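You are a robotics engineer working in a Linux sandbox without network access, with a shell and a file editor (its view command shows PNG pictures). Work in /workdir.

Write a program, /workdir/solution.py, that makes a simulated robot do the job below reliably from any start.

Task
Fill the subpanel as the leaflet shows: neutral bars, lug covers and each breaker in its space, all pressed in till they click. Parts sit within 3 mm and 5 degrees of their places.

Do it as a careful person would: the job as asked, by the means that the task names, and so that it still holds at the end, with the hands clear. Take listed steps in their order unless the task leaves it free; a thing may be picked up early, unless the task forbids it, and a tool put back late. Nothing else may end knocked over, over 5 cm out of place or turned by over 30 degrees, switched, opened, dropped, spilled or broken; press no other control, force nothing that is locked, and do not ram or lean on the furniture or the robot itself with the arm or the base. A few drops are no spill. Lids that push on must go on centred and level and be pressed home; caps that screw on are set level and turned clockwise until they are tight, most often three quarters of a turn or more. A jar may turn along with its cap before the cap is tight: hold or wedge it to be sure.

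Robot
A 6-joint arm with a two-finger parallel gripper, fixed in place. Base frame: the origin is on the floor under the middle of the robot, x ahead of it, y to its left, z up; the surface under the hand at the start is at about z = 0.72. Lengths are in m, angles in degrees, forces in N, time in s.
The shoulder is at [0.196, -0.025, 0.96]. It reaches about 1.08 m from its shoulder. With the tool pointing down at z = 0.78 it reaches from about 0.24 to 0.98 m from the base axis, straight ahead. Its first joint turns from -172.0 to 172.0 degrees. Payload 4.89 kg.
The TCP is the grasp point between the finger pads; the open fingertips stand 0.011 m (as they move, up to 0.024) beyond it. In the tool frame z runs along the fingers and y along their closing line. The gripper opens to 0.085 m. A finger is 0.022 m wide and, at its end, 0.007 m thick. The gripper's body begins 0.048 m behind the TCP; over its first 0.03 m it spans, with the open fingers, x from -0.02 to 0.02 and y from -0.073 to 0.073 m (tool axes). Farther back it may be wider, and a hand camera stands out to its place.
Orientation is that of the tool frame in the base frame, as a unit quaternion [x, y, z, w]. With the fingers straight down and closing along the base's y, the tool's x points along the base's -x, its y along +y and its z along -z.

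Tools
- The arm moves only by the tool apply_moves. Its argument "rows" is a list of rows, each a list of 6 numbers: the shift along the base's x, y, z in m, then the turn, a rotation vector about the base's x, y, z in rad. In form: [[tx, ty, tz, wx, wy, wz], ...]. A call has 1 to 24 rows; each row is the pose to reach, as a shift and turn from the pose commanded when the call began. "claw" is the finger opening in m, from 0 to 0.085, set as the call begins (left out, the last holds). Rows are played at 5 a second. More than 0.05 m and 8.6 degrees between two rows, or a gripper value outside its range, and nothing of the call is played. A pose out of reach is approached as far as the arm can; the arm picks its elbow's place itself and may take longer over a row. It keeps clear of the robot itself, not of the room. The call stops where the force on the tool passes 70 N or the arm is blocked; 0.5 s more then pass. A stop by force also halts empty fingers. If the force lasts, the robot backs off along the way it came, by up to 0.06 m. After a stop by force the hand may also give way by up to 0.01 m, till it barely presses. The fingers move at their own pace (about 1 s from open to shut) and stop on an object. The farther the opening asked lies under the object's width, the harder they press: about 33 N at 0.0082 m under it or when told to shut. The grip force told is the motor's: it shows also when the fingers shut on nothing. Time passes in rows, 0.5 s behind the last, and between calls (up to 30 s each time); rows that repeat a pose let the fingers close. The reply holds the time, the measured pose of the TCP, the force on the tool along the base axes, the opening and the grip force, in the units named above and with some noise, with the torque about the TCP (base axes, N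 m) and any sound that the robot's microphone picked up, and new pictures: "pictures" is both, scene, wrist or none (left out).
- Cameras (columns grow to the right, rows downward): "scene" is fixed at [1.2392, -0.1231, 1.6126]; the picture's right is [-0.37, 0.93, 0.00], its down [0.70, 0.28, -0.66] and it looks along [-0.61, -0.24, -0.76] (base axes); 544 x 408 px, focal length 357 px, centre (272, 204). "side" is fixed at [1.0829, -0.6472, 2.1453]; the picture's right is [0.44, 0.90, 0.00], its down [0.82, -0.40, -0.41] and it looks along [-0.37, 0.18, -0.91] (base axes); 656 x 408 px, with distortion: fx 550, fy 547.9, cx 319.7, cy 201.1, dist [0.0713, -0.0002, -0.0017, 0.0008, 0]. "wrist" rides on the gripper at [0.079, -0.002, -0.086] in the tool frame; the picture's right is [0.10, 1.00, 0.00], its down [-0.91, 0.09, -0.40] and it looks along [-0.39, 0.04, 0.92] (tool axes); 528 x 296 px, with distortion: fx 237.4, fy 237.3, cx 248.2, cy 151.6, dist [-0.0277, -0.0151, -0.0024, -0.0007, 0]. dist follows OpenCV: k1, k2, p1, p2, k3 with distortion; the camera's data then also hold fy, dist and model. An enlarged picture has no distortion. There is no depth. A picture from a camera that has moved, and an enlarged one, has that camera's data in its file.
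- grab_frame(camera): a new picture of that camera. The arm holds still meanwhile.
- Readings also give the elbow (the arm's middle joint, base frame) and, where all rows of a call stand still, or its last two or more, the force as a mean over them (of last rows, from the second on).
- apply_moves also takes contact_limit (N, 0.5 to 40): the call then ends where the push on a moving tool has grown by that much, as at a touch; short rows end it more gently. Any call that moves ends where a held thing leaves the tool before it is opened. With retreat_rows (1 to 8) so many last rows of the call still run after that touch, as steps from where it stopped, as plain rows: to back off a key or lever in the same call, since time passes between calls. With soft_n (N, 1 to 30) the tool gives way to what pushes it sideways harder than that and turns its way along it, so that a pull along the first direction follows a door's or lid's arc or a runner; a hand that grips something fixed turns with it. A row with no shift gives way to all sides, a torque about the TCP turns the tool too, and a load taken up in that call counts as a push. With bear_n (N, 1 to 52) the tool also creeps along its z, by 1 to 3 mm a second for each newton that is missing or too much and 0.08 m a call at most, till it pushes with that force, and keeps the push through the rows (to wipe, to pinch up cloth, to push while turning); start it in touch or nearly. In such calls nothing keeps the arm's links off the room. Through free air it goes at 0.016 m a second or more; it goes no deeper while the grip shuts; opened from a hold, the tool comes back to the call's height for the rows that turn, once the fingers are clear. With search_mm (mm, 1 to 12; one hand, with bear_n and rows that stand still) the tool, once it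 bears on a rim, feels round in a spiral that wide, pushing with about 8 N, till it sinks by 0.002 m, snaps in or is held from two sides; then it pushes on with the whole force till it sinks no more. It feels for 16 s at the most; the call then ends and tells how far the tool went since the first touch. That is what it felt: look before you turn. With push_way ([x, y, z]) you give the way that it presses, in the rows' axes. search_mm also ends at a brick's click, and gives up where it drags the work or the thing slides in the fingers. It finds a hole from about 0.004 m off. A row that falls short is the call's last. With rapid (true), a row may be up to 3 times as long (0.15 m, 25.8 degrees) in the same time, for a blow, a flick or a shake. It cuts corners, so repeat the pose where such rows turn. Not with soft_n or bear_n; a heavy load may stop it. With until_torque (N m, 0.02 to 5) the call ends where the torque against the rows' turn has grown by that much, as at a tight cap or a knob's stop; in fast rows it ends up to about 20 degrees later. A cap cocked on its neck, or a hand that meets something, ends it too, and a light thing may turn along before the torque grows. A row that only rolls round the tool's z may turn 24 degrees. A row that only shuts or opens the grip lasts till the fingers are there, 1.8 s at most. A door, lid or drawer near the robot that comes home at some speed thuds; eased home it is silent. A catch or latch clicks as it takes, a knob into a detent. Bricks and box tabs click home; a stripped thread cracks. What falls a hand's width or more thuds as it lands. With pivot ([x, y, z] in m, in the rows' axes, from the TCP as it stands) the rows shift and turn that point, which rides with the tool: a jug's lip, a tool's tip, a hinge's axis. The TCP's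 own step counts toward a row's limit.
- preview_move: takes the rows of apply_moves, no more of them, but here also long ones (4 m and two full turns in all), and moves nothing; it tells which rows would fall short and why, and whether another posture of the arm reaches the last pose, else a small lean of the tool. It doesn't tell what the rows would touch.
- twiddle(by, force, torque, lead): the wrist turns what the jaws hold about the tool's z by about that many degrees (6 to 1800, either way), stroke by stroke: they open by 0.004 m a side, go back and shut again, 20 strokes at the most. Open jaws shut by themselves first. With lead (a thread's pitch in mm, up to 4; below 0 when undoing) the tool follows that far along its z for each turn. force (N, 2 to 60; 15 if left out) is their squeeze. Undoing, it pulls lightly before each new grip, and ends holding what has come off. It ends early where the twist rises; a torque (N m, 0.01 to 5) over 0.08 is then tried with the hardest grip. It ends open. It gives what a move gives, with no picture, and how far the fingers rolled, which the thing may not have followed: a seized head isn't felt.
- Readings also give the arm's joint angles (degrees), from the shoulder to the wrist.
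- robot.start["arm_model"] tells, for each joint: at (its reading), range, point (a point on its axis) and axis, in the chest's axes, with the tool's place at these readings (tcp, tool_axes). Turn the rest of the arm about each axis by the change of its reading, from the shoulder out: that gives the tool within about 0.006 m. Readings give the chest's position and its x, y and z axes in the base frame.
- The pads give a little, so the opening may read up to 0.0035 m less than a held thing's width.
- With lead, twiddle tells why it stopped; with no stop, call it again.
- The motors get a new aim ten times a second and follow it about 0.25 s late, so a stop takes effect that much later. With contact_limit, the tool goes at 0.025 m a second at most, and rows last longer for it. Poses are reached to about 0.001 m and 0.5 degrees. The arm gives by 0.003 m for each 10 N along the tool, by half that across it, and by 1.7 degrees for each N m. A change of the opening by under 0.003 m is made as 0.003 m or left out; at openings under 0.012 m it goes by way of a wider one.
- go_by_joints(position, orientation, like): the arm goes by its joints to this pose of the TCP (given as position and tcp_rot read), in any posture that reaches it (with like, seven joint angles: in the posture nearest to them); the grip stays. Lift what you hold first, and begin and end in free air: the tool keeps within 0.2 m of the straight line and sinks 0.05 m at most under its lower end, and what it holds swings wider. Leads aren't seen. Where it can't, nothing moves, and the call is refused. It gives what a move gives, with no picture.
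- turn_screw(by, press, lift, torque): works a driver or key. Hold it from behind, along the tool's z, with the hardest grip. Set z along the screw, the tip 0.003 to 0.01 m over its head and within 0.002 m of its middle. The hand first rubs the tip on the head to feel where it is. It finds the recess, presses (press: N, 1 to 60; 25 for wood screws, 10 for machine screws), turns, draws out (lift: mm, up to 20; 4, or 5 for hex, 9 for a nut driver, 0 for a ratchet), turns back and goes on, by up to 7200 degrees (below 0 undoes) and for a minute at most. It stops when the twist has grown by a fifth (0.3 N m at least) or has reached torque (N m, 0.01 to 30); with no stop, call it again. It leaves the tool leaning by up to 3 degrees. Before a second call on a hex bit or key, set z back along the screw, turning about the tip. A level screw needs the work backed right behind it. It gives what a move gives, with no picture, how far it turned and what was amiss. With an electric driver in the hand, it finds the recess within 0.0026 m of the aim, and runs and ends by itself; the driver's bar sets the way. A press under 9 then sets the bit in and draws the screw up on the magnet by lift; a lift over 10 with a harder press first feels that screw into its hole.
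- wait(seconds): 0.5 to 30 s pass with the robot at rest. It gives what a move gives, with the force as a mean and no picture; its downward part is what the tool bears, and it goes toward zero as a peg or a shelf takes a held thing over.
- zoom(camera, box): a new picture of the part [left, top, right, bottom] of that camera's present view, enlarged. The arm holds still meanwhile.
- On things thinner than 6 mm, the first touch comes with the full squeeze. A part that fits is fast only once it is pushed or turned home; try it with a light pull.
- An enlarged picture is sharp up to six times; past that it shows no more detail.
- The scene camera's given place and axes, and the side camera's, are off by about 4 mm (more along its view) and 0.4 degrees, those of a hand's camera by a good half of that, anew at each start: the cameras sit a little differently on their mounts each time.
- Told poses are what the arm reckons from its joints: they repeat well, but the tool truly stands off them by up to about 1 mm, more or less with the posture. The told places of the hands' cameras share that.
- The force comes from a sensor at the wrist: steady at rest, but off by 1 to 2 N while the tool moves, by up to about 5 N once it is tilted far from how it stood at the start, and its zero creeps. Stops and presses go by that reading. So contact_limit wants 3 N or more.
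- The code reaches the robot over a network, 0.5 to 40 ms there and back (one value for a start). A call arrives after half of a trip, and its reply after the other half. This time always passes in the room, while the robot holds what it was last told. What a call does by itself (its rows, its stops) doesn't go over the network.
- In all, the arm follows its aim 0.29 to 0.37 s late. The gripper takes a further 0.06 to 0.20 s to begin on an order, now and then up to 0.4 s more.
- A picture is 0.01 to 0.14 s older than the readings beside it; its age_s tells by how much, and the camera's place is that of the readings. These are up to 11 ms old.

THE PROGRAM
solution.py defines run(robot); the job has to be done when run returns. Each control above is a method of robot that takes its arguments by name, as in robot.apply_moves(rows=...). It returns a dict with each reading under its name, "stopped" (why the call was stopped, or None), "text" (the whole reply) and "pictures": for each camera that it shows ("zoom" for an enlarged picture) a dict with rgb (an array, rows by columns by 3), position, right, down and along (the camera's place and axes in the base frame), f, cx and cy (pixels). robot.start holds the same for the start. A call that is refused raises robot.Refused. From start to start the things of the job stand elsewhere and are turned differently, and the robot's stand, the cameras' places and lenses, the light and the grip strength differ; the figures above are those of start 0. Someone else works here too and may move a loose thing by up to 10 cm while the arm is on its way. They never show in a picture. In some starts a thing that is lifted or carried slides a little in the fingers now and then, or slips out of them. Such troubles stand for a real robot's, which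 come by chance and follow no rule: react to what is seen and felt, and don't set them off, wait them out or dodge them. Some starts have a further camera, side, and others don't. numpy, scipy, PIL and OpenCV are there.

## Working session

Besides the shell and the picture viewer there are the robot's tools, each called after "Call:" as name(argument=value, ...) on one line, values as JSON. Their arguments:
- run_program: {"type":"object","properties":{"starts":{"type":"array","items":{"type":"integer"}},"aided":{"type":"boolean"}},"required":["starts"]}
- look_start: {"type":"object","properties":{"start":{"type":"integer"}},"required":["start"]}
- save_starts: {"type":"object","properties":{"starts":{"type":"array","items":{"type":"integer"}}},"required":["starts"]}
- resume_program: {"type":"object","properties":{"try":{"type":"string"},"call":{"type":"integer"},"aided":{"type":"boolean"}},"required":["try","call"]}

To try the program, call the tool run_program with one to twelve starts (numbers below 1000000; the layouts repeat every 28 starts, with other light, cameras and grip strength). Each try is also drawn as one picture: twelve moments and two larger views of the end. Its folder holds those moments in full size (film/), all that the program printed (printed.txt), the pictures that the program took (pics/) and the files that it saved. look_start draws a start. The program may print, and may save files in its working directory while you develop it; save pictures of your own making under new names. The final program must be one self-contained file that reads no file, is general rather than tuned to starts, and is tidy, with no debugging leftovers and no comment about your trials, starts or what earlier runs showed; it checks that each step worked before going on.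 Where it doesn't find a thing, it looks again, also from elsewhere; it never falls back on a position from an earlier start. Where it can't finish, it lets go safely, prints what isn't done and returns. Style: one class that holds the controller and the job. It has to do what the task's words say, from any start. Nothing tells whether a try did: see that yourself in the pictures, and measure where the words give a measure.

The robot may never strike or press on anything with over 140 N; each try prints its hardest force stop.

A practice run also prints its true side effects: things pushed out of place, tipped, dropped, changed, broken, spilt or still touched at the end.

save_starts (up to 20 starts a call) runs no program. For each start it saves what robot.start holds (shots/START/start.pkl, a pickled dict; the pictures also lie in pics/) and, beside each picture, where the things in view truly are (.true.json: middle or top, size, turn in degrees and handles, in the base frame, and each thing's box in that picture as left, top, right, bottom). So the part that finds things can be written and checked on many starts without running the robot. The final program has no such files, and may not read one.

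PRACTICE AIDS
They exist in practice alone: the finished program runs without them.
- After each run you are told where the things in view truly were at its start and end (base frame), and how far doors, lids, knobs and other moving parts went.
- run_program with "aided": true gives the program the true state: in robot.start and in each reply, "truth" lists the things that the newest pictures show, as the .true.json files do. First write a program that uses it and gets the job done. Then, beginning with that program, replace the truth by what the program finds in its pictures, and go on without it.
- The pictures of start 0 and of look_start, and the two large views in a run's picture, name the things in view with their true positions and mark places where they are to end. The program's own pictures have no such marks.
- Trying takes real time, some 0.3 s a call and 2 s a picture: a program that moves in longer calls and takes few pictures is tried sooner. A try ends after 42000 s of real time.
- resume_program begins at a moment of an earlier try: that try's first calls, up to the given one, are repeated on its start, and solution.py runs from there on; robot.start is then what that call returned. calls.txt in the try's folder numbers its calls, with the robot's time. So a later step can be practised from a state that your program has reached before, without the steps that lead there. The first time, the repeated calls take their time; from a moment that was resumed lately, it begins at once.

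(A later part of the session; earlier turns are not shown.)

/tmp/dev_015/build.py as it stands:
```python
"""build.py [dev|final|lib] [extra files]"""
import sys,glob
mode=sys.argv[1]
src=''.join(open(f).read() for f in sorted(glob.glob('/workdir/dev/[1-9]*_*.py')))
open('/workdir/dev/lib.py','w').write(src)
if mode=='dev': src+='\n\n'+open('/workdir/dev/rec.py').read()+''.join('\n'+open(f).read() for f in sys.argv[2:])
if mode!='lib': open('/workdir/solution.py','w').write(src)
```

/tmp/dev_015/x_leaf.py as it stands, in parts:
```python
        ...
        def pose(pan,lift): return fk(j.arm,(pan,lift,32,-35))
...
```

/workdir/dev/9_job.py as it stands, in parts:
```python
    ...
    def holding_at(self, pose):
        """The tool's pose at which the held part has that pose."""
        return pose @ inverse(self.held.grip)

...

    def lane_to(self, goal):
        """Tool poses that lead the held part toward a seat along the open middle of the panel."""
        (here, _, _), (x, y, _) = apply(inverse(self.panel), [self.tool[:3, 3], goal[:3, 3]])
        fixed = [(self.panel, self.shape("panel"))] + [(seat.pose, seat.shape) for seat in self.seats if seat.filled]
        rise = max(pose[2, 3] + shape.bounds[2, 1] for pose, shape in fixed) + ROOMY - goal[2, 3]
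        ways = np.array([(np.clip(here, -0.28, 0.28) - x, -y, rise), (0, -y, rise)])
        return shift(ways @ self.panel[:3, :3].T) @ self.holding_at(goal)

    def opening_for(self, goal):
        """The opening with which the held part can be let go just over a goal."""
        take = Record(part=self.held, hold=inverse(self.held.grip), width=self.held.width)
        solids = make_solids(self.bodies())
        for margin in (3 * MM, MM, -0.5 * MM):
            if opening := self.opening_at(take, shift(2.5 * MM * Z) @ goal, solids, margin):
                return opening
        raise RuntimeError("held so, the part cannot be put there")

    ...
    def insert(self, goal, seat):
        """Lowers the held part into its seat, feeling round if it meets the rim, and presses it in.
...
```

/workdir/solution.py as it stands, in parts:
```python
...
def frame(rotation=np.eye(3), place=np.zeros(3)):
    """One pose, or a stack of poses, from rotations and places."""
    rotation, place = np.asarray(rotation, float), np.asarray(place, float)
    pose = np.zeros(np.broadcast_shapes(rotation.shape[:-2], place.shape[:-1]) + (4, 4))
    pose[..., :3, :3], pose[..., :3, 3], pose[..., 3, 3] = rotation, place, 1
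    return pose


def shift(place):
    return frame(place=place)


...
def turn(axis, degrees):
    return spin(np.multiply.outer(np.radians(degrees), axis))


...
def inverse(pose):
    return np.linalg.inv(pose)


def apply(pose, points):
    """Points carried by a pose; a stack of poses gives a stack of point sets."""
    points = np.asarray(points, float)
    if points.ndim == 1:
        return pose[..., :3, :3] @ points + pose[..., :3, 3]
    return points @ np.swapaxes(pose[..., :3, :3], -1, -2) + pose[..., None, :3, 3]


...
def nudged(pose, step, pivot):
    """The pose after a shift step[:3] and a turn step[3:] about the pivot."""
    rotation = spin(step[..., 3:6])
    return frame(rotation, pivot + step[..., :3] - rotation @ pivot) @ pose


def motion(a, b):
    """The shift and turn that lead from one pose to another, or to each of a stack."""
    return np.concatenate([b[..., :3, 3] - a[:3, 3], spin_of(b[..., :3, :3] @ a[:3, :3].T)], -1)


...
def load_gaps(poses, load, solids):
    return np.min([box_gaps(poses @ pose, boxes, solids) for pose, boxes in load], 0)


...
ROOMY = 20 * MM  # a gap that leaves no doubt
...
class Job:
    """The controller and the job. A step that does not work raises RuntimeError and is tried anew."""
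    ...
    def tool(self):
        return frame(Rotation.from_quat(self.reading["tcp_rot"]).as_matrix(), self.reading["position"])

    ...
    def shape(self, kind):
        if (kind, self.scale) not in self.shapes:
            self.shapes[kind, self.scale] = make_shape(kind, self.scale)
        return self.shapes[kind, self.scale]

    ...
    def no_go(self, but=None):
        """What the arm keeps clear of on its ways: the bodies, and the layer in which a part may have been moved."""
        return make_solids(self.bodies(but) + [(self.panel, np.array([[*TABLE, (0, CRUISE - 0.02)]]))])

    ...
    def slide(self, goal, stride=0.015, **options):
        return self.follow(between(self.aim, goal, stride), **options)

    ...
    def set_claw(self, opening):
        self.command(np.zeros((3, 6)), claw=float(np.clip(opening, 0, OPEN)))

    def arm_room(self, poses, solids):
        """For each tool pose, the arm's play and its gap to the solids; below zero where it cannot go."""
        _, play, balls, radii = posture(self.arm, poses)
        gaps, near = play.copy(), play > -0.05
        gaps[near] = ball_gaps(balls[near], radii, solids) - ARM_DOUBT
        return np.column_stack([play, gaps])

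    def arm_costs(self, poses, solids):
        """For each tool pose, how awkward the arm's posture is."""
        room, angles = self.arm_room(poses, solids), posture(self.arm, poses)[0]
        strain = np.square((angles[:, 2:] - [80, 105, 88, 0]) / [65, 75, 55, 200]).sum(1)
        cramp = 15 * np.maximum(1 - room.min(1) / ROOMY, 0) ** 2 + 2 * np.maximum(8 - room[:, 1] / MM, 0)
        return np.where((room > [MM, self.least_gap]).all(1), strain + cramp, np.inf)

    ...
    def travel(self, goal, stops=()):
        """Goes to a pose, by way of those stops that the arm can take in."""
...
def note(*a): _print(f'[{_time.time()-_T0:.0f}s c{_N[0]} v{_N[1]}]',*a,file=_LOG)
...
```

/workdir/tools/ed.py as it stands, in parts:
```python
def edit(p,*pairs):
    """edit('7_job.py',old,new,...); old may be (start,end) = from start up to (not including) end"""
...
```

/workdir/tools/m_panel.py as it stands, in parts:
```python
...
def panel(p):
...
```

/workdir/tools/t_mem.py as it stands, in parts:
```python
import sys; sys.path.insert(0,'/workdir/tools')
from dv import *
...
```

```bash
cd /workdir; cat > /tmp/e.py <<'E'
import sys; sys.path.insert(0,'/workdir/tools')
from ed import edit
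edit('9_job.py',('    def lane_to(self, goal):','    def opening_for'),'''    def lane_to(self, goal):
        """Tool poses that lead the held part toward a seat along the open middle of the panel.

        A bar stays askew till it is over its holder: no finger could get it out of the gap beside that.
        """
        (here, _, _), (x, y, _) = apply(inverse(self.panel), [self.tool[:3, 3], goal[:3, 3]])
        fixed = [(self.panel, self.shape("panel"))] + [(seat.pose, seat.shape) for seat in self.seats if seat.filled]
        rise = max(pose[2, 3] + shape.bounds[2, 1] for pose, shape in fixed) + ROOMY - goal[2, 3]
        ways = np.array([(np.clip(here, -0.28, 0.28) - x, -y, rise), (0, -y, rise), (0, 0, rise)])
        poses = shift(ways @ self.panel[:3, :3].T) @ goal
        if self.held.shape.kind != "bar":
            return self.holding_at(poses[:2])
        return min((self.holding_at(poses @ frame(turn(Z, angle))) for angle in (-60, 60)),
                   key=lambda tools: self.arm_costs(tools[1:], self.no_go()).sum())

''')
E
python3 /tmp/e.py; cat dev/x_chaos.py; cat > dev/x_bars.py <<'E'
_lane=Job.lane_to; _drops=[]
def _l(j,goal):
    r=_lane(j,goal)
    if j.held.shape.kind=='bar':
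        load,solids=j.load(),j.no_go(); note('LANE',j.arm_room(r,solids).min(1).clip(max=.05)*1000,load_gaps(r,load,solids)*1000)
        rng=np.random.default_rng(int(j.scale*1e6)+len(_drops))
        if len(_drops)<3:
            u=rng.uniform(0,1.9); _drops.append(u); keys=[r[1],r[2],shift((r[2,2,3]-j.holding_at(goal)[2,3])*Z)@j.holding_at(goal)]
            a,b=keys[int(u)],keys[int(u)+1]; T=nudged(a,motion(a,b)*(u%1),a[:3,3])
            j.travel(T,r[:2+int(u)]); note('CHAOS bar',(apply(inverse(j.panel),j.tool[:3,3])*1000).round(),'u%.2f'%u)
            j.set_claw(.03); j.slide(shift(.04*Z)@j.tool); j.set_claw(0); raise RuntimeError('dropped for the test')
    return r
Job.lane_to=_l
class _Done(Exception): pass
_adv=Job.advance
def _a(j,seat):
    if seat.shape.kind!='bar': raise _Done()
    return _adv(j,seat)
Job.advance=_a
_work=Job.work
def _w(j):
    try: return _work(j)
    except _Done: return [s.clicked for s in j.seats[:2]]
Job.work=_w
E
python3 dev/build.py dev dev/x_full.py dev/x_bars.py; python3 -c "import ast;ast.parse(open('solution.py').read())"; python3 tools/lg.py 023_start{58,60,70,73,75,76,78,80,82} | cut -c1-1100
```

```text
# ======== dev: let parts fall on purpose, to practise the recovery ========
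_follow=Job.follow; _RNG=[None]
def _f(j,poses,**k):
    if _RNG[0] is None: _RNG[0]=np.random.default_rng(int(abs(j.bracket[0,3])*1e8)%9973)
    if j.held and getattr(j,'tag','')=='insert' and __import__('sys')._getframe(1).f_code.co_name=='travel' and _RNG[0].random()<.4:
        P=apply(inverse(j.panel),(poses@j.held.grip)[:,:3,3]); ok=np.flatnonzero((abs(P[:,0])<.23)&(abs(P[:,1])<.03))
        if len(ok):
            i=_RNG[0].choice(ok); _follow(j,poses[:i+1]); note('CHAOS',j.held.shape.kind[:2],(P[i]*1000).round())
            rows=motion(j.aim,poses[i:i+5]); j.command(rows,claw=min(OPEN,j.reading['width']+.02)); j.slide(shift(.02*Z)@j.aim); j.set_claw(0)
            raise RuntimeError('chaos')
    return _follow(j,poses,**k)
Job.follow=_f
023_start58 {125/80 survey 16/16} ba^1@-28,7L15w18+12>^3@47,25L75 ba^3@47,24L60w12>SL30 ba^1@29,10L15w18+12>^0@46,23L75 ba^0@47,24L30w12>^2@47,24L60 ba^2@47,24L15w12>SL15 co^2@-42,7w27>Sg18 co^2@40,16w27g18>S... wh^2@-26,-11w44g17>S... bl^2@38,-11w44g18>S re^2@-32,-11L15w25>^2@-51,19L14 DRAGwh85@-45,-14 by [-8 70] off30L20g12 {568/178 search 4/4} re^2@-51,19w25>^2@-51,19 wh^0@-46,-7L30w76+9g18>^0@39,27L47 wh^0@37,24L45w76+9g19>^2@47,24L45 wh^2@47,24w44g15>S... {743/219 END 1462.6732275485992 t 1296.7} 
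023_start60 {142/85 survey 16/16}. {171/91 -> clicked False} {171/91 PRESS HOME bar} {186/91 -> True True} ba^1@-29,11L15w18>^3@34,25L75 ba^3@34,24L60w12>SL30 {229/100 -> clicked False} {229/100 PRESS HOME bar} {243/100 -> True True}. {268/106 -> clicked False} {268/106 PRESS HOME cover} {283/106 -> True True} co^3@25,20L60w22g12>^4@35,25L30 co^4@35,24L60w26g16>SL30 {326/115 PRESS HOME cover}........ wh^0@-42,-13L30w43g12>^2@-41,24L59. re^0@-39,8L30w74+11>^2@-38,24L59.. gr^0@27,4L45w74+11>^2@46,24L45. {705/204 END 1380.8386492729187 t 1239.7} {'v]>clickedFalse': 4, 'v]>TrueTrue': 4}
023_start70 {108/70 survey 16/16}. ba^1@-30,13L45w17>^0@-30,24L45 ba^0@-30,23L60w11g14>SL30 co^2@-39,12L15w25>SL15 co^2@27,14L16w25 co^2@27,14L15w25>SL15..... bl^2@25,-10w41g13>S re^2@-25,-10L15w23+6>^2@-45,22L15. bl^2@30,-10L15w23>^2@46,7L15. wh^0@43,16L19w70+15>^0@50,23 wh^0@50,26L30w70+15>^2@50,26L60. re^2@-36,-10L15w23g19>^2@-45,22L15. bl^2@-30,-10L14w23>^2@-45,22L15.. {635/199 END 1166.7715237140656 t 1102.8} 
023_start73 {121/74 survey 16/16} ba^1@-28,12L15w17+6>^0@-30,25L75 ba^0@-31,24L60w12g18>SL30 ba^4@28,9L15w17+12>^3@-30,25L75 ba^3@-31,24L60w12g18>SL31 {204/92 -> clicked False} {204/92 PRESS HOME bar} {225/92 -> True True}..... wh^2@37,-10L15w24+6>^2@48,25L14... re^0@43,14L35w73+6>^2@46,23L45.. wh^0@-42,-12L15w40g16>^0@-43,24L15 wh^0@-46,23L45w73+12>^2@-46,23L45. re^2@31,-10L15w24>^2@46,23L15. bl^2@-31,-10L14w24>^2@-46,23L15.. {675/204 END 1231.4054236412048 t 1155.5} 
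023_start75 {103/68 survey 16/16}. ba^1@-34,8L15w17>^0@-28,24L75 ba^0@-28,23L60w11>SL30 {172/83 -> clicked False} {172/83 PRESS HOME bar} {189/83 -> True True} co^2@-42,11L15w26>SL15 {214/89 -> clicked False} {214/89 PRESS HOME cover} {227/89 -> True True}. {253/95 -> clicked False} {253/95 PRESS HOME cover} {268/95 -> True True}.......... bl^2@-37,-10L15w24>^2@-50,1L14.. {673/178 END 1376.583419561386 t 1066.8} 
023_start76 {117/75 survey 16/16}. {145/81 -> clicked False} {145/81 PRESS HOME bar} {159/81 -> True True}. co^2@-40,11L15w27>SL16 co^3@47,8L60w27>SL30. {238/101 ERR row 14: SLIP; the commanded pose is now the measured on [<lambda> insert carry travel] [-148 0 161]} {261/116 search 12/12} or^2@-9,0L16w44>S.. {322/130 ERR row 4: SLIP [<lambda> insert carry travel] [-312 0 166]} {341/141 search 10/10}.... re^0@45,18L40w76+9>^2@47,24L75. bl^2@35,0w44 {499/175 ERR row 8: SLIP [<lambda> pick slide] [352 -0 142]} {512/183 search 5/5}. wh^0@-43,-9L30w44g16>^2@-51,2L60. re^3@-34,0w76+9>^3@-54,4 re^3@-51,6L30w76+9>^2@-51,4L60... {705/230 END 1268.7986903190613 t 1195.6} 
023_start78 {117/70 survey 16/16}. ba^1@-35,11L45w18g19>^3@-46,24L45 ba^3@-47,24L75w12>SL15 {187/85 -> clicked False} {187/85 PRESS HOME bar} {204/85 -> True True} co^3@36,19L15w27>^3@47,25L15 co^3@47,24L60w27>SL30 {256/99 ERR the part does not go into its seat [<lambda> insert] [-139 74 96]} {257/99 PUT AWAY} {285/112 search 14/14} co^2@-47,24L15w27>SL15 DRAG co85@-43,-9 by [-11 39] off11L7 {327/127 search 13/13} co^2@-44,-5w27+12g18>S.. re^2@32,-11w44 {414/146 ERR row 8: SLIP [<lambda> pick slide] [326 -110 133]} {437/161 search 10/10}....... re^2@-38,-11L15w25>^2@-51,0L14... {748/232 END 1426.2914505004883 t 1296.3} 
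023_start80 {121/74 survey 16/16} ba^4@29,11L30w18+12>^3@47,26L60 ba^3@48,26L75w12>SL15 DRAG ba0@-30,6 by [-39 9] off2 {190/101 search 15/15} ba^1@-34,7L30w18+12>^3@-27,23L60 ba^3@-28,23L60w12>SL30 co^2@-30,10L15w27>SL15 co^3@48,16L45w27>^2@47,24L45 co^2@47,24L15w27>SL16.... {376/145 ERR row 6: SLIP [<lambda> insert carry travel] [-267 -90 148]} {408/162 search 9/9}.... bl^0@-45,6L58w75+6g15>^2@-51,9L45. wh^3@-28,-9w43>^2@47,24L75. re^0@-34,-11L26w43g13>^0@-43,24L15 re^0@-47,24L45w75+10g19>^2@-51,7L45. bl^2@-38,-11L15w24 {658/228 search 2/2} bl^2@-38,-11L15w24 {666/230 ERR the part does not sit in the fingers as it should [<lambda> pick measure_grip] [-384 -102 129]} {681/238 search 2/2} bl^2@-38,-11L15w24>^2@-51,19L15.. {763/261 END 1372.4889862537384 t 1414.2} 
023_start82 {119/77 survey 16/16}. ba^1@-35,6w18+6>^1@-47,23 ba^1@-47,24L15w18>^0@-40,25L75 ba^0@-41,24L60w12>SL30........ re^2@38,-11L15w24+12>^2@48,24L15. bl^2@32,-11L15w24>^2@48,24L14.. re^0@43,13w75+10>^0@50,7 re^0@51,11L45w75+10g17>^2@47,24L45 re^2@47,24w43g17>S bl^0@-44,-12L15w41+6>^0@-50,25L15 bl^0@-47,24L30w75+10>^2@-47,24L60.. {738/209 END 1378.62681889534 t 1221.9} 
```

Call:
run_program(starts=[72,30,59,71,76,70,75,82], aided=true)

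```text
start 72: the program ran to its end; ended at 711 s after 346 calls; force stops 0; side effects: none; picture: runs/024_start72/film.png
truly, at the start (base frame, m): neutral bar middle [0.283, -0.607, 0.736], turned 80.0 degrees; neutral bar middle [0.71, -0.267, 0.733], turned 84.0 degrees; yellow lug cover middle [0.169, -0.681, 0.738], turned -33.0 degrees; yellow lug cover middle [0.731, -0.188, 0.738], turned -65.0 degrees; orange double breaker middle [0.759, -0.355, 0.759], turned 40.0 degrees; red breaker middle [0.901, -0.371, 0.759], turned 40.0 degrees; red breaker middle [0.816, -0.442, 0.759], turned 40.0 degrees; white breaker middle [0.349, -0.835, 0.759], turned -140.0 degrees; blue breaker middle [0.275, -0.884, 0.732], turned -140.0 degrees; blue breaker middle [0.202, -0.732, 0.739], turned -141.0 degrees; red breaker middle [0.859, -0.407, 0.759], turned -140.0 degrees; blue breaker middle [0.852, -0.277, 0.759], turned -140.0 degrees; white breaker middle [0.81, -0.312, 0.759], turned -140.0 degrees; red breaker middle [0.307, -0.735, 0.759], turned 40.0 degrees; blue breaker middle [0.434, -0.763, 0.759], turned 40.0 degrees; green double breaker middle [0.358, -0.692, 0.759], turned 40.0 degrees
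truly, at the end (base frame, m): neutral bar middle [0.549, -0.643, 0.777], turned -140.0 degrees; neutral bar middle [0.677, -0.536, 0.777], turned 40.0 degrees; yellow lug cover middle [0.169, -0.681, 0.738], turned -33.0 degrees; yellow lug cover middle [0.731, -0.188, 0.738], turned -65.0 degrees; orange double breaker middle [0.759, -0.355, 0.759], turned 40.0 degrees; red breaker middle [0.901, -0.371, 0.759], turned 40.0 degrees; red breaker middle [0.816, -0.442, 0.759], turned 40.0 degrees; white breaker middle [0.349, -0.835, 0.759], turned -140.0 degrees; blue breaker middle [0.275, -0.884, 0.732], turned -140.0 degrees; blue breaker middle [0.202, -0.732, 0.739], turned -140.0 degrees; red breaker middle [0.859, -0.407, 0.759], turned -140.0 degrees; blue breaker middle [0.852, -0.277, 0.759], turned -140.0 degrees; white breaker middle [0.81, -0.312, 0.759], turned -140.0 degrees; red breaker middle [0.307, -0.735, 0.759], turned 40.0 degrees; blue breaker middle [0.434, -0.763, 0.759], turned 40.0 degrees; green double breaker middle [0.358, -0.692, 0.759], turned 40.0 degrees
2 clicked

start 30: the program ran to its end; ended at 721 s after 359 calls; force stops 0; side effects: none; picture: runs/024_start30/film.png
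truly, at the start (base frame, m): neutral bar middle [0.185, -0.674, 0.74], turned 3.0 degrees; neutral bar middle [0.619, -0.291, 0.74], turned -64.0 degrees; yellow lug cover middle [0.078, -0.764, 0.746], turned 168.0 degrees; yellow lug cover middle [0.673, -0.176, 0.746], turned 9.0 degrees; orange double breaker middle [0.236, -0.735, 0.768], turned -141.0 degrees; red breaker middle [0.731, -0.339, 0.768], turned -141.0 degrees; red breaker middle [0.18, -0.78, 0.768], turned -141.0 degrees; white breaker middle [0.191, -0.951, 0.747], turned -128.0 degrees; blue breaker middle [0.828, -0.404, 0.768], turned 39.0 degrees; blue breaker middle [0.138, -0.824, 0.768], turned -142.0 degrees; red breaker middle [0.269, -0.851, 0.768], turned -141.0 degrees; blue breaker middle [0.777, -0.301, 0.768], turned 39.0 degrees; white breaker middle [0.315, -0.814, 0.768], turned -141.0 degrees; red breaker middle [0.734, -0.478, 0.768], turned 39.0 degrees; blue breaker middle [0.781, -0.441, 0.768], turned -141.0 degrees; green double breaker middle [0.675, -0.383, 0.768], turned -141.0 degrees
truly, at the end (base frame, m): neutral bar middle [0.443, -0.687, 0.787], turned 39.0 degrees; neutral bar middle [0.582, -0.575, 0.787], turned -141.0 degrees; yellow lug cover middle [0.078, -0.764, 0.746], turned 168.0 degrees; yellow lug cover middle [0.673, -0.176, 0.746], turned 9.0 degrees; orange double breaker middle [0.236, -0.735, 0.768], turned -141.0 degrees; red breaker middle [0.731, -0.339, 0.768], turned -141.0 degrees; red breaker middle [0.18, -0.78, 0.768], turned -141.0 degrees; white breaker middle [0.191, -0.951, 0.747], turned -129.0 degrees; blue breaker middle [0.828, -0.404, 0.768], turned 39.0 degrees; blue breaker middle [0.138, -0.824, 0.768], turned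 -142.0 degrees; red breaker middle [0.269, -0.851, 0.768], turned -141.0 degrees; blue breaker middle [0.777, -0.301, 0.768], turned 39.0 degrees; white breaker middle [0.315, -0.814, 0.768], turned -141.0 degrees; red breaker middle [0.734, -0.478, 0.768], turned 39.0 degrees; blue breaker middle [0.781, -0.441, 0.768], turned -141.0 degrees; green double breaker middle [0.675, -0.383, 0.768], turned -141.0 degrees
2 clicked

start 59: the program ran to its end; ended at 650 s after 346 calls; force stops 0; side effects: none; picture: runs/024_start59/film.png
truly, at the start (base frame, m): neutral bar middle [0.275, -0.542, 0.735], turned -30.0 degrees; neutral bar middle [0.635, -0.058, 0.732], turned 140.0 degrees; yellow lug cover middle [0.37, -0.774, 0.738], turned -136.0 degrees; yellow lug cover middle [0.733, -0.013, 0.738], turned -57.0 degrees; orange double breaker middle [0.38, -0.588, 0.76], turned -130.0 degrees; red breaker middle [0.479, -0.611, 0.76], turned 46.0 degrees; red breaker middle [0.334, -0.642, 0.76], turned -130.0 degrees; white breaker middle [0.854, -0.194, 0.76], turned 50.0 degrees; blue breaker middle [0.435, -0.694, 0.76], turned -130.0 degrees; blue breaker middle [0.229, -0.677, 0.739], turned -123.0 degrees; red breaker middle [0.892, -0.149, 0.76], turned 50.0 degrees; blue breaker middle [0.397, -0.74, 0.76], turned -130.0 degrees; white breaker middle [0.816, -0.24, 0.76], turned -130.0 degrees; red breaker middle [0.741, 0.088, 0.732], turned 50.0 degrees; blue breaker middle [0.785, -0.104, 0.76], turned 48.0 degrees; green double breaker middle [0.739, -0.159, 0.76], turned -130.0 degrees
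truly, at the end (base frame, m): neutral bar middle [0.572, -0.5, 0.779], turned 50.0 degrees; neutral bar middle [0.686, -0.364, 0.779], turned 50.0 degrees; yellow lug cover middle [0.37, -0.774, 0.738], turned -136.0 degrees; yellow lug cover middle [0.733, -0.013, 0.738], turned -57.0 degrees; orange double breaker middle [0.38, -0.588, 0.76], turned -130.0 degrees; red breaker middle [0.479, -0.611, 0.76], turned 46.0 degrees; red breaker middle [0.334, -0.642, 0.76], turned -130.0 degrees; white breaker middle [0.854, -0.194, 0.76], turned 50.0 degrees; blue breaker middle [0.435, -0.694, 0.76], turned -130.0 degrees; blue breaker middle [0.229, -0.677, 0.739], turned -123.0 degrees; red breaker middle [0.892, -0.149, 0.76], turned 50.0 degrees; blue breaker middle [0.397, -0.74, 0.76], turned -130.0 degrees; white breaker middle [0.816, -0.24, 0.76], turned -130.0 degrees; red breaker middle [0.741, 0.088, 0.732], turned 50.0 degrees; blue breaker middle [0.785, -0.104, 0.76], turned 48.0 degrees; green double breaker middle [0.739, -0.159, 0.76], turned -130.0 degrees
2 clicked

start 71: the program ran to its end; ended at 1286 s after 727 calls; force stops 0; side effects: the hand isn't clear of sp bar1; picture: runs/024_start71/film.png
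truly, at the start (base frame, m): neutral bar middle [0.232, -0.551, 0.747], turned 15.0 degrees; neutral bar middle [0.637, -0.143, 0.747], turned 135.0 degrees; yellow lug cover middle [0.163, -0.631, 0.75], turned -152.0 degrees; yellow lug cover middle [0.589, -0.15, 0.75], turned 152.0 degrees; orange double breaker middle [0.334, -0.604, 0.771], turned -134.0 degrees; red breaker middle [0.458, -0.709, 0.751], turned -51.0 degrees; red breaker middle [0.287, -0.653, 0.771], turned -134.0 degrees; white breaker middle [0.324, -0.805, 0.751], turned -125.0 degrees; blue breaker middle [0.38, -0.71, 0.771], turned -132.0 degrees; blue breaker middle [0.247, -0.694, 0.771], turned -134.0 degrees; red breaker middle [0.815, -0.258, 0.771], turned -134.0 degrees; blue breaker middle [0.775, -0.299, 0.771], turned -134.0 degrees; white breaker middle [0.823, -0.359, 0.744], turned -44.0 degrees; red breaker middle [0.794, -0.126, 0.771], turned -134.0 degrees; blue breaker middle [0.754, -0.167, 0.771], turned -134.0 degrees; green double breaker middle [0.707, -0.216, 0.771], turned -134.0 degrees
truly, at the end (base frame, m): neutral bar middle [0.643, -0.409, 0.789], turned 46.0 degrees; neutral bar middle [0.524, -0.532, 0.789], turned 46.0 degrees; yellow lug cover middle [0.163, -0.631, 0.75], turned -152.0 degrees; yellow lug cover middle [0.589, -0.15, 0.75], turned 152.0 degrees; orange double breaker middle [0.334, -0.604, 0.771], turned -134.0 degrees; red breaker middle [0.458, -0.709, 0.751], turned -51.0 degrees; red breaker middle [0.287, -0.653, 0.771], turned -134.0 degrees; white breaker middle [0.324, -0.805, 0.751], turned -123.0 degrees; blue breaker middle [0.38, -0.71, 0.771], turned -132.0 degrees; blue breaker middle [0.247, -0.695, 0.771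], turned -134.0 degrees; red breaker middle [0.815, -0.258, 0.771], turned -134.0 degrees; blue breaker middle [0.775, -0.299, 0.771], turned -134.0 degrees; white breaker middle [0.824, -0.36, 0.744], turned -44.0 degrees; red breaker middle [0.794, -0.126, 0.771], turned -134.0 degrees; blue breaker middle [0.754, -0.167, 0.771], turned -134.0 degrees; green double breaker middle [0.707, -0.216, 0.771], turned -134.0 degrees
2 clicked

start 76: the program ran to its end; ended at 564 s after 307 calls; force stops 0; side effects: the hand isn't clear of sp bar1; picture: runs/024_start76/film.png
truly, at the start (base frame, m): neutral bar middle [0.17, -0.596, 0.739], turned -137.0 degrees; neutral bar middle [0.597, -0.171, 0.739], turned -2.0 degrees; yellow lug cover middle [0.087, -0.655, 0.741], turned -173.0 degrees; yellow lug cover middle [0.749, -0.075, 0.728], turned -26.0 degrees; orange double breaker middle [0.667, -0.269, 0.764], turned 43.0 degrees; red breaker middle [0.206, -0.706, 0.764], turned -137.0 degrees; red breaker middle [0.163, -0.747, 0.764], turned 43.0 degrees; white breaker middle [0.209, -0.828, 0.742], turned -132.0 degrees; blue breaker middle [0.301, -0.77, 0.764], turned -137.0 degrees; blue breaker middle [0.344, -0.729, 0.764], turned 43.0 degrees; red breaker middle [0.778, -0.318, 0.764], turned -137.0 degrees; blue breaker middle [0.735, -0.359, 0.764], turned -137.0 degrees; white breaker middle [0.821, -0.277, 0.764], turned -137.0 degrees; red breaker middle [0.664, -0.012, 0.735], turned 86.0 degrees; blue breaker middle [0.719, -0.22, 0.764], turned -137.0 degrees; green double breaker middle [0.258, -0.657, 0.764], turned 43.0 degrees
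truly, at the end (base frame, m): neutral bar middle [0.591, -0.468, 0.783], turned -137.0 degrees; neutral bar middle [0.461, -0.591, 0.783], turned -137.0 degrees; yellow lug cover middle [0.087, -0.655, 0.741], turned -173.0 degrees; yellow lug cover middle [0.749, -0.075, 0.728], turned -26.0 degrees; orange double breaker middle [0.667, -0.269, 0.764], turned 43.0 degrees; red breaker middle [0.206, -0.706, 0.764], turned -137.0 degrees; red breaker middle [0.163, -0.747, 0.764], turned 43.0 degrees; white breaker middle [0.209, -0.828, 0.742], turned -132.0 degrees; blue breaker middle [0.301, -0.77, 0.764], turned -137.0 degrees; blue breaker middle [0.344, -0.729, 0.764], turned 43.0 degrees; red breaker middle [0.778, -0.318, 0.764], turned -137.0 degrees; blue breaker middle [0.735, -0.359, 0.764], turned -137.0 degrees; white breaker middle [0.821, -0.277, 0.764], turned -137.0 degrees; red breaker middle [0.664, -0.012, 0.735], turned 87.0 degrees; blue breaker middle [0.719, -0.22, 0.764], turned -137.0 degrees; green double breaker middle [0.258, -0.657, 0.764], turned 43.0 degrees
2 clicked

start 70: the program ran to its end; ended at 1024 s after 515 calls; force stops 0; side effects: none; picture: runs/024_start70/film.png
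truly, at the start (base frame, m): neutral bar middle [0.187, -0.657, 0.745], turned -120.0 degrees; neutral bar middle [0.678, -0.299, 0.748], turned -135.0 degrees; yellow lug cover middle [0.119, -0.717, 0.75], turned 162.0 degrees; yellow lug cover middle [0.637, -0.291, 0.75], turned 76.0 degrees; orange double breaker middle [0.304, -0.737, 0.771], turned -142.0 degrees; red breaker middle [0.377, -0.811, 0.771], turned -142.0 degrees; red breaker middle [0.68, -0.347, 0.771], turned -41.0 degrees; white breaker middle [0.207, -0.812, 0.771], turned 38.0 degrees; blue breaker middle [0.334, -0.845, 0.771], turned -142.0 degrees; blue breaker middle [0.817, -0.468, 0.771], turned -142.0 degrees; red breaker middle [0.29, -0.88, 0.771], turned 38.0 degrees; blue breaker middle [0.251, -0.778, 0.771], turned 38.0 degrees; white breaker middle [0.753, -0.179, 0.746], turned 42.0 degrees; red breaker middle [0.815, -0.337, 0.771], turned -142.0 degrees; blue breaker middle [0.773, -0.502, 0.771], turned 38.0 degrees; green double breaker middle [0.718, -0.413, 0.771], turned -142.0 degrees
truly, at the end (base frame, m): neutral bar middle [0.498, -0.694, 0.789], turned 38.0 degrees; neutral bar middle [0.477, -0.682, 0.749], turned 39.0 degrees; yellow lug cover middle [0.119, -0.717, 0.75], turned 162.0 degrees; yellow lug cover middle [0.637, -0.291, 0.75], turned 76.0 degrees; orange double breaker middle [0.304, -0.737, 0.771], turned -142.0 degrees; red breaker middle [0.377, -0.811, 0.771], turned -142.0 degrees; red breaker middle [0.68, -0.347, 0.771], turned -41.0 degrees; white breaker middle [0.207, -0.812, 0.771], turned 38.0 degrees; blue breaker middle [0.334, -0.845, 0.771], turned -142.0 degrees; blue breaker middle [0.817, -0.468, 0.771], turned -142.0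 degrees; red breaker middle [0.29, -0.88, 0.771], turned 38.0 degrees; blue breaker middle [0.251, -0.778, 0.771], turned 38.0 degrees; white breaker middle [0.753, -0.179, 0.746], turned 42.0 degrees; red breaker middle [0.815, -0.337, 0.771], turned -142.0 degrees; blue breaker middle [0.773, -0.502, 0.771], turned 38.0 degrees; green double breaker middle [0.718, -0.413, 0.771], turned -142.0 degrees
1 clicked

start 75: the program ran to its end; ended at 1014 s after 506 calls; force stops 0; side effects: none; picture: runs/024_start75/film.png
truly, at the start (base frame, m): neutral bar middle [0.161, -0.678, 0.749], turned -168.0 degrees; neutral bar middle [0.641, -0.252, 0.752], turned -49.0 degrees; yellow lug cover middle [0.082, -0.705, 0.754], turned -49.0 degrees; yellow lug cover middle [0.736, -0.126, 0.74], turned 119.0 degrees; orange double breaker middle [0.688, -0.356, 0.776], turned -141.0 degrees; red breaker middle [0.348, -0.769, 0.776], turned -141.0 degrees; red breaker middle [0.304, -0.805, 0.776], turned 39.0 degrees; white breaker middle [0.741, -0.312, 0.776], turned 39.0 degrees; blue breaker middle [0.218, -0.738, 0.776], turned 39.0 degrees; blue breaker middle [0.745, -0.446, 0.776], turned 39.0 degrees; red breaker middle [0.789, -0.41, 0.776], turned 40.0 degrees; blue breaker middle [0.785, -0.276, 0.776], turned -141.0 degrees; white breaker middle [0.174, -0.774, 0.776], turned 39.0 degrees; red breaker middle [0.834, -0.374, 0.776], turned -141.0 degrees; blue breaker middle [0.259, -0.841, 0.776], turned 39.0 degrees; green double breaker middle [0.271, -0.695, 0.776], turned -141.0 degrees
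truly, at the end (base frame, m): neutral bar middle [0.468, -0.647, 0.794], turned -141.0 degrees; neutral bar middle [0.484, -0.665, 0.756], turned -143.0 degrees; yellow lug cover middle [0.082, -0.705, 0.754], turned -49.0 degrees; yellow lug cover middle [0.736, -0.126, 0.74], turned 119.0 degrees; orange double breaker middle [0.688, -0.356, 0.776], turned -141.0 degrees; red breaker middle [0.348, -0.769, 0.776], turned -141.0 degrees; red breaker middle [0.304, -0.805, 0.776], turned 39.0 degrees; white breaker middle [0.741, -0.312, 0.776], turned 39.0 degrees; blue breaker middle [0.218, -0.738, 0.776], turned 39.0 degrees; blue breaker middle [0.745, -0.446, 0.776], turned 39.0 degrees; red breaker middle [0.789, -0.41, 0.776], turned 40.0 degrees; blue breaker middle [0.785, -0.277, 0.776], turned -141.0 degrees; white breaker middle [0.174, -0.774, 0.776], turned 39.0 degrees; red breaker middle [0.834, -0.374, 0.776], turned -141.0 degrees; blue breaker middle [0.259, -0.841, 0.776], turned 39.0 degrees; green double breaker middle [0.271, -0.695, 0.776], turned -141.0 degrees
1 clicked

start 82: the program ran to its end; ended at 522 s after 292 calls; force stops 0; side effects: the hand isn't clear of sp bar1; picture: runs/024_start82/film.png
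truly, at the start (base frame, m): neutral bar middle [0.36, -0.603, 0.747], turned -124.0 degrees; neutral bar middle [0.742, -0.057, 0.749], turned 122.0 degrees; yellow lug cover middle [0.298, -0.659, 0.752], turned 134.0 degrees; yellow lug cover middle [0.722, 0.026, 0.752], turned 111.0 degrees; orange double breaker middle [0.457, -0.581, 0.774], turned -128.0 degrees; red breaker middle [0.376, -0.684, 0.774], turned -128.0 degrees; red breaker middle [0.413, -0.637, 0.774], turned -128.0 degrees; white breaker middle [0.552, -0.639, 0.774], turned -128.0 degrees; blue breaker middle [0.449, -0.788, 0.753], turned -121.0 degrees; blue breaker middle [0.479, -0.733, 0.774], turned -128.0 degrees; red breaker middle [0.953, -0.127, 0.774], turned -128.0 degrees; blue breaker middle [0.88, -0.22, 0.774], turned -128.0 degrees; white breaker middle [0.844, -0.086, 0.774], turned -128.0 degrees; red breaker middle [0.79, 0.066, 0.753], turned 52.0 degrees; blue breaker middle [0.916, -0.173, 0.774], turned -128.0 degrees; green double breaker middle [0.801, -0.142, 0.774], turned -128.0 degrees
truly, at the end (base frame, m): neutral bar middle [0.755, -0.348, 0.793], turned -128.0 degrees; neutral bar middle [0.646, -0.488, 0.793], turned 52.0 degrees; yellow lug cover middle [0.298, -0.659, 0.752], turned 134.0 degrees; yellow lug cover middle [0.722, 0.026, 0.752], turned 111.0 degrees; orange double breaker middle [0.457, -0.581, 0.774], turned -128.0 degrees; red breaker middle [0.377, -0.684, 0.774], turned -128.0 degrees; red breaker middle [0.413, -0.637, 0.774], turned -128.0 degrees; white breaker middle [0.552, -0.639, 0.774], turned -128.0 degrees; blue breaker middle [0.449, -0.788, 0.753], turned -121.0 degrees; blue breaker middle [0.479, -0.733,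 0.774], turned -128.0 degrees; red breaker middle [0.953, -0.127, 0.774], turned -128.0 degrees; blue breaker middle [0.88, -0.22, 0.774], turned -128.0 degrees; white breaker middle [0.844, -0.086, 0.774], turned -128.0 degrees; red breaker middle [0.79, 0.066, 0.753], turned 50.0 degrees; blue breaker middle [0.916, -0.173, 0.774], turned -128.0 degrees; green double breaker middle [0.801, -0.142, 0.774], turned -128.0 degrees
2 clicked
```

```bash
cd /workdir; python3 tools/lg.py 024_start{72,30,59,71,76,70,75,82} | sed -E 's/\{[0-9/]+ ERR dropped for the test[^}]*\}//g; s/\{[0-9/]+ LANE [^}]*\}//g; s/\{[0-9/]+ (-> |PRESS)[^}]*\}//g; s/ +/ /g' | cut -c1-1500; grep -h LANE runs/024_*/log.txt | sed 's/.*LANE//' | tr -d '[]' | awk '{m=99; for(i=1;i<=NF;i++) if($i<m)m=$i; printf "%.0f ",m}'
```

```text
024_start72 {119/77 survey 16/16} ba^2@-26,11L15w11>SL15 {127/79 CHAOS bar [-87 -87 118] u1.53} {149/90 search 16/16}. {157/92 CHAOS bar [-83 -85 115] u1.79} {179/103 search 16/16} ba^5@-7,-8L45w11+12>^0@45,22L45 ba^0@45,22L45w11>^2@45,22L45. {219/111 CHAOS bar [-83 -45 114] u0.53} {243/124 search 16/16} ba^5@-8,0L45w11>^3@45,22L45 ba^3@45,22L45w11>^2@45,22L45. ba^1@28,9L15w17>^3@37,24L75 ba^3@37,23L45w11>^2@45,22L45. {346/148 LEFT [True True]} {346/148 END 550.2897062301636 t 710.7} {'v]LANE[][]': 5}
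024_start30 {113/71 survey 16/16} ba^1@-28,7L15w18+6>^3@31,25L75 ba^3@31,24L60w12>SL30 {136/76 ERR there is no clear way [<lambda> insert _l travel] [306 222 184]} {137/76 PUT AWAY} ba^2@31,24L30w12>SL30 {162/81 CHAOS bar [-97 -89 122] u1.69} {186/94 search 16/16}. {195/96 CHAOS bar [-90 -2 120] u0.03} {223/113 search 16/16} ba^1@-7,-1L32w18+6g14>^3@30,25L60 {231/115 ERR row 13: SLIP; the commanded pose is now the measured on [<lambda> set_down carry travel] [40 -0 155]} {251/126 search 16/16} ba^1@-2,0L30w18+6>^0@35,22L60 ba^0@36,22L60w12>SL30 ba^1@29,10L15w18+12>^0@46,23L75 {303/138 ERR row 2: SLIP [<lambda> set_down obstructed <genexpr> slide] [492 239 133]} {322/149 search 15/15} ba^3@47,24L30w12>^2@47,24L60 ba^2@47,24L15w12>SL15 {359/158 LEFT [True True]} {359/158 END 571.3787112236023 t 720.6} {'v]LANE[][]': 5}
024_start59 {121/79 survey 16/16} ba^2@-31,11w12+12 {125/80 ERR the fingers met something on their way to the part [<lambda> pick] [-313 110 36]} {138/88 search 16/16} ba^2@-28,9w12+6>S {146/90 ERR row 16: SLIP; the commanded pose is now the measured on [<lambda> insert _l travel] [-83 -52 120]} {169/105 search 16/16} ba^1@-10,0L30w18>^3@36,25L60 ba^3@36,24L60w12 {191/109 ERR row 5: SLIP [<lambda> pick slide] [359 220 76]} {204/117 search 16/16} ba^2@35,29L30w12>SL30 {212/119 ERR row 6: SLIP [<lambda> insert _l travel] [315 135 118]} {225/127 search 16/16} ba^2@33,22L15w12g18>SL15 {233/129 CHAOS bar [-96 -93 122] u0.87} {262/146 search 16/16} ba^1@-9,-2L45w18>^0@-34,25L45 ba^0@-34,24L60w12>SL30 ba^1@29,14L15w18>^3@30,25L75 ba^3@31,24L60w12>SL30 {346/164 LEFT [True True]} {346/164 END 532.6512558460236 t 649.6} {'v]LANE[][]': 5}
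024_start71 {146/84 survey 16/16} {160/94 search 16/16} {174/104 search 16/16} {188/114 search 16/16}. {318/198 CHAOS bar [-86 -37 117] u0.42} {441/274 survey 15/16}. {474/293 CHAOS bar [-86 -88 116] u1.79} ba^2@-8,-9w11+6>S {504/306 CHAOS bar [-85 -12 116] u0.14} ba^2@-9,-2w11. {589/343 ERR the part does not go into its seat [<lambda> insert] [-106 -87 83]} {590/343 PUT AWAY} {620/358 search 16/16}. ba^5@-46,23L45w11 ba^2@-46,23L15w11 ba^2@-46,23L15w11>SL15 {727/378 LEFT [True True]} {727/378 END 1025.6814839839935 t 1285.6} {'v]searchpartsofwh^@,wh': 16, 'v]LANE[][]': 6}
024_start76 {117/75 survey 16/16}. {126/77 CHAOS bar [-89 -92 121] u1.49} {150/90 search 16/16}. {159/92 CHAOS bar [-89 -92 120] u1.53} {184/105 search 16/16}. {192/107 CHAOS bar [-89 -54 120] u0.59} {220/124 search 16/16} ba^1@-11,-3L34w18>^0@35,21L45. ba^0@36,21L60w12>SL30 {307/139 LEFT [True True]} {307/139 END 484.53497672080994 t 564.0} {'v]LANE[][]': 5}
024_start70 {108/70 survey 16/16}. {118/72 CHAOS bar [-92 -63 116] u0.55} {140/83 search 16/16} ba^5@-11,-2L26w11+12>^3@-50,10L60 ba^3@-49,9L30w11 {185/103 search 16/16} ba^3@-49,9L30w11>^2@-39,23L60. {209/108 CHAOS bar [-84 -86 115] u1.57} {235/123 search 16/16}. {243/125 CHAOS bar [-83 -85 115] u1.37} {269/140 search 16/16} ba^4@-30,13L15w17>^3@-30,24L75 ba^3@-30,23L60w11g13>SL30 {401/194 survey 14/15} {420/205 search 15/15} {497/255 survey 14/15} {515/266 search 15/15} {515/266 LEFT [True False]} {515/266 END 817.9620893001556 t 1024.2} {'v]LANE[][]': 4}
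024_start75 {103/68 survey 16/16} ba^2@29,10w11+12 {110/69 ERR the fingers did not close on the part [<lambda> pick] [297 109 31]} {125/79 search 16/16}. {133/81 CHAOS bar [-85 -1 118] u0.01} {157/94 search 16/16}. {165/96 CHAOS bar [-85 -88 116] u1.87} {188/107 search 16/16} ba^1@-34,8L15w17>^0@-28,24L75 ba^0@-28,23L60w11>SL30 {213/112 CHAOS bar [-100 -21 119] u0.51} {242/126 search 16/16} ba^1@-9,-3L38w17>^0@34,24L45 ba^0@35,24L75w11g19>SL15 {390/190 survey 14/15} {409/201 search 15/15} {483/251 survey 14/15} {506/266 LEFT [True False]} {506/266 END 815.943689584732 t 1014.1} {'v]searchpartsofba^@,': 4, 'v]LANE[][]': 4}
024_start82 {119/77 survey 16/16}. {129/79 CHAOS bar [-89 -91 120] u1.50} {151/90 search 16/16}. {159/92 CHAOS bar [-89 -90 119] u1.09} {184/105 search 16/16}. {192/107 CHAOS bar [-89 -10 120] u0.11} {220/124 search 16/16} ba^2@-8,-1L9w12>S ba^1@-35,6w18+6>^1@-47,23 ba^1@-47,24L15w18>^0@-40,25L75 ba^0@-41,24L60w12>SL30 {292/142 LEFT [True True]} {292/142 END 405.16216683387756 t 521.7} {'v]LANE[][]': 5}
-33 -16 20 -17 20 20 20 20 -29 20 20 20 20 -60 20 20 20 20 20 20 19 20 20 20 20 20 20 -35 20 20 20 20 20 20 20 20 20 20 14 
```

```bash
cd /workdir; python3 tools/lg.py 024_start71 60 200 | cut -c1-170; echo ...; python3 tools/lg.py 024_start71 300 480 | cut -c1-170 | head -40; grep -h LANE runs/024_*/log.txt | sed 's/.*LANE//' | grep -e '-[0-9]'
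```

```text
78/49 inspect 8 parts of 16 wh^0@24,-18
108/68 inspect 16 parts of 16 wh^0@24,-18 wh^0@-42,-13 re^0@-25,-16
115/71 inspect 16 parts of 16 wh^0@24,-18 wh^0@-42,-13 re^0@-25,-16
122/74 inspect 16 parts of 16 wh^0@24,-18 wh^0@-42,-13 re^0@-25,-16
129/77 inspect 16 parts of 16 wh^0@24,-18 wh^0@-42,-13 re^0@-25,-16
137/80 inspect 16 parts of 16 wh^0@24,-18 wh^0@-42,-13 re^0@-25,-16
146/84 survey 16 parts of 16 wh^0@24,-18 wh^0@-42,-13 re^0@-25,-16
160/94 search 16 parts of 16 wh^0@24,-18 wh^0@-42,-13 re^0@-25,-16
174/104 search 16 parts of 16 wh^0@24,-18 wh^0@-42,-13 re^0@-25,-16
188/114 search 16 parts of 16 wh^0@24,-18 wh^0@-42,-13 re^0@-25,-16
...
309/196 search 17 parts of 16 wh^0@24,-18 wh^0@-42,-12 re^0@-25,-16
309/196 PICK bar up 2 [-302 111 7] lean 0 w11+20 gap 30
313/197 fit approach bar sup 0.80 p0.63 n198 (0.4 -0.2 0.0|-0.0 -0.0 -0.2) w31.7 true [0.8 1.4 1.2]
317/198 fit measure_grip bar sup 0.74 p0.49 n88 (0.1 -0.0 -0.5|0.0 0.0 -0.0) w11.2 true [1.3 -0.1 1.4]
317/198 SEAT lean 0 gap 30
317/198 LANE [50 50 50] [21.48 27.11 20 ]
318/198 CHAOS bar [-86 -37 117] u0.42
321/198 ERR dropped for the test [<lambda> insert _l] [-86 -37 157]
348/217 inspect 17 parts of 16 wh^0@24,-18 wh^0@-42,-12 re^0@-25,-16
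348/217 search 17 parts of 16 wh^0@24,-18 wh^0@-42,-12 re^0@-25,-16
384/242 inspect 8 parts of 16 wh^0@24,-18
414/261 inspect 15 parts of 16 wh^0@24,-18 wh^0@-42,-13 re^0@-25,-16
420/264 inspect 15 parts of 16 wh^0@24,-18 wh^0@-42,-13 re^0@-25,-16
435/271 inspect 16 parts of 16 wh^0@24,-18 wh^0@-42,-13 re^0@-25,-16 ba^3@5,-12
441/274 inspect 15 parts of 16 wh^0@24,-18 wh^0@-42,-13 re^0@-25,-16
441/274 survey 15 parts of 16 wh^0@24,-18 wh^0@-42,-13 re^0@-25,-16
466/291 inspect 16 parts of 16 wh^0@24,-18 wh^0@-42,-13 re^0@-25,-16
466/291 search 16 parts of 16 wh^0@24,-18 wh^0@-42,-13 re^0@-25,-16
466/291 PICK bar up 2 [-86 -16 36] lean 0 w11+20 gap 30
469/292 fit approach bar sup 0.80 p0.59 n189 (-0.8 0.1 -0.0|-0.0 0.0 0.2) w32.0 true [0.8 1.5 -0.7]
473/293 fit measure_grip bar sup 0.62 p0.62 n88 (-0.1 -0.2 -0.1|0.0 -0.4 0.0) w11.5 true [1.3 0.5 -0.1]
473/293 SEAT lean 0 gap 30
473/293 LANE [50 50 50] [27.11 27.11 20 ]
474/293 CHAOS bar [-86 -88 116] u1.79
477/293 ERR dropped for the test [<lambda> insert _l] [-86 -88 156]
 [ -5.65 -33.12  31.03] [21.49 30.   20.  ]
 [ 16.11 -16.36  45.29] [21.49 30.   20.  ]
 [ 15.58 -16.88  45.09] [21.49 30.   20.  ]
 [-28.51   5.55  14.9 ] [21.7  29.86 20.  ]
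 [-37.03   5.35 -60.  ] [21.6  25.63 20.  ]
 [ 48.34 -35.05  30.88] [20.64 27.1  20.  ]
```

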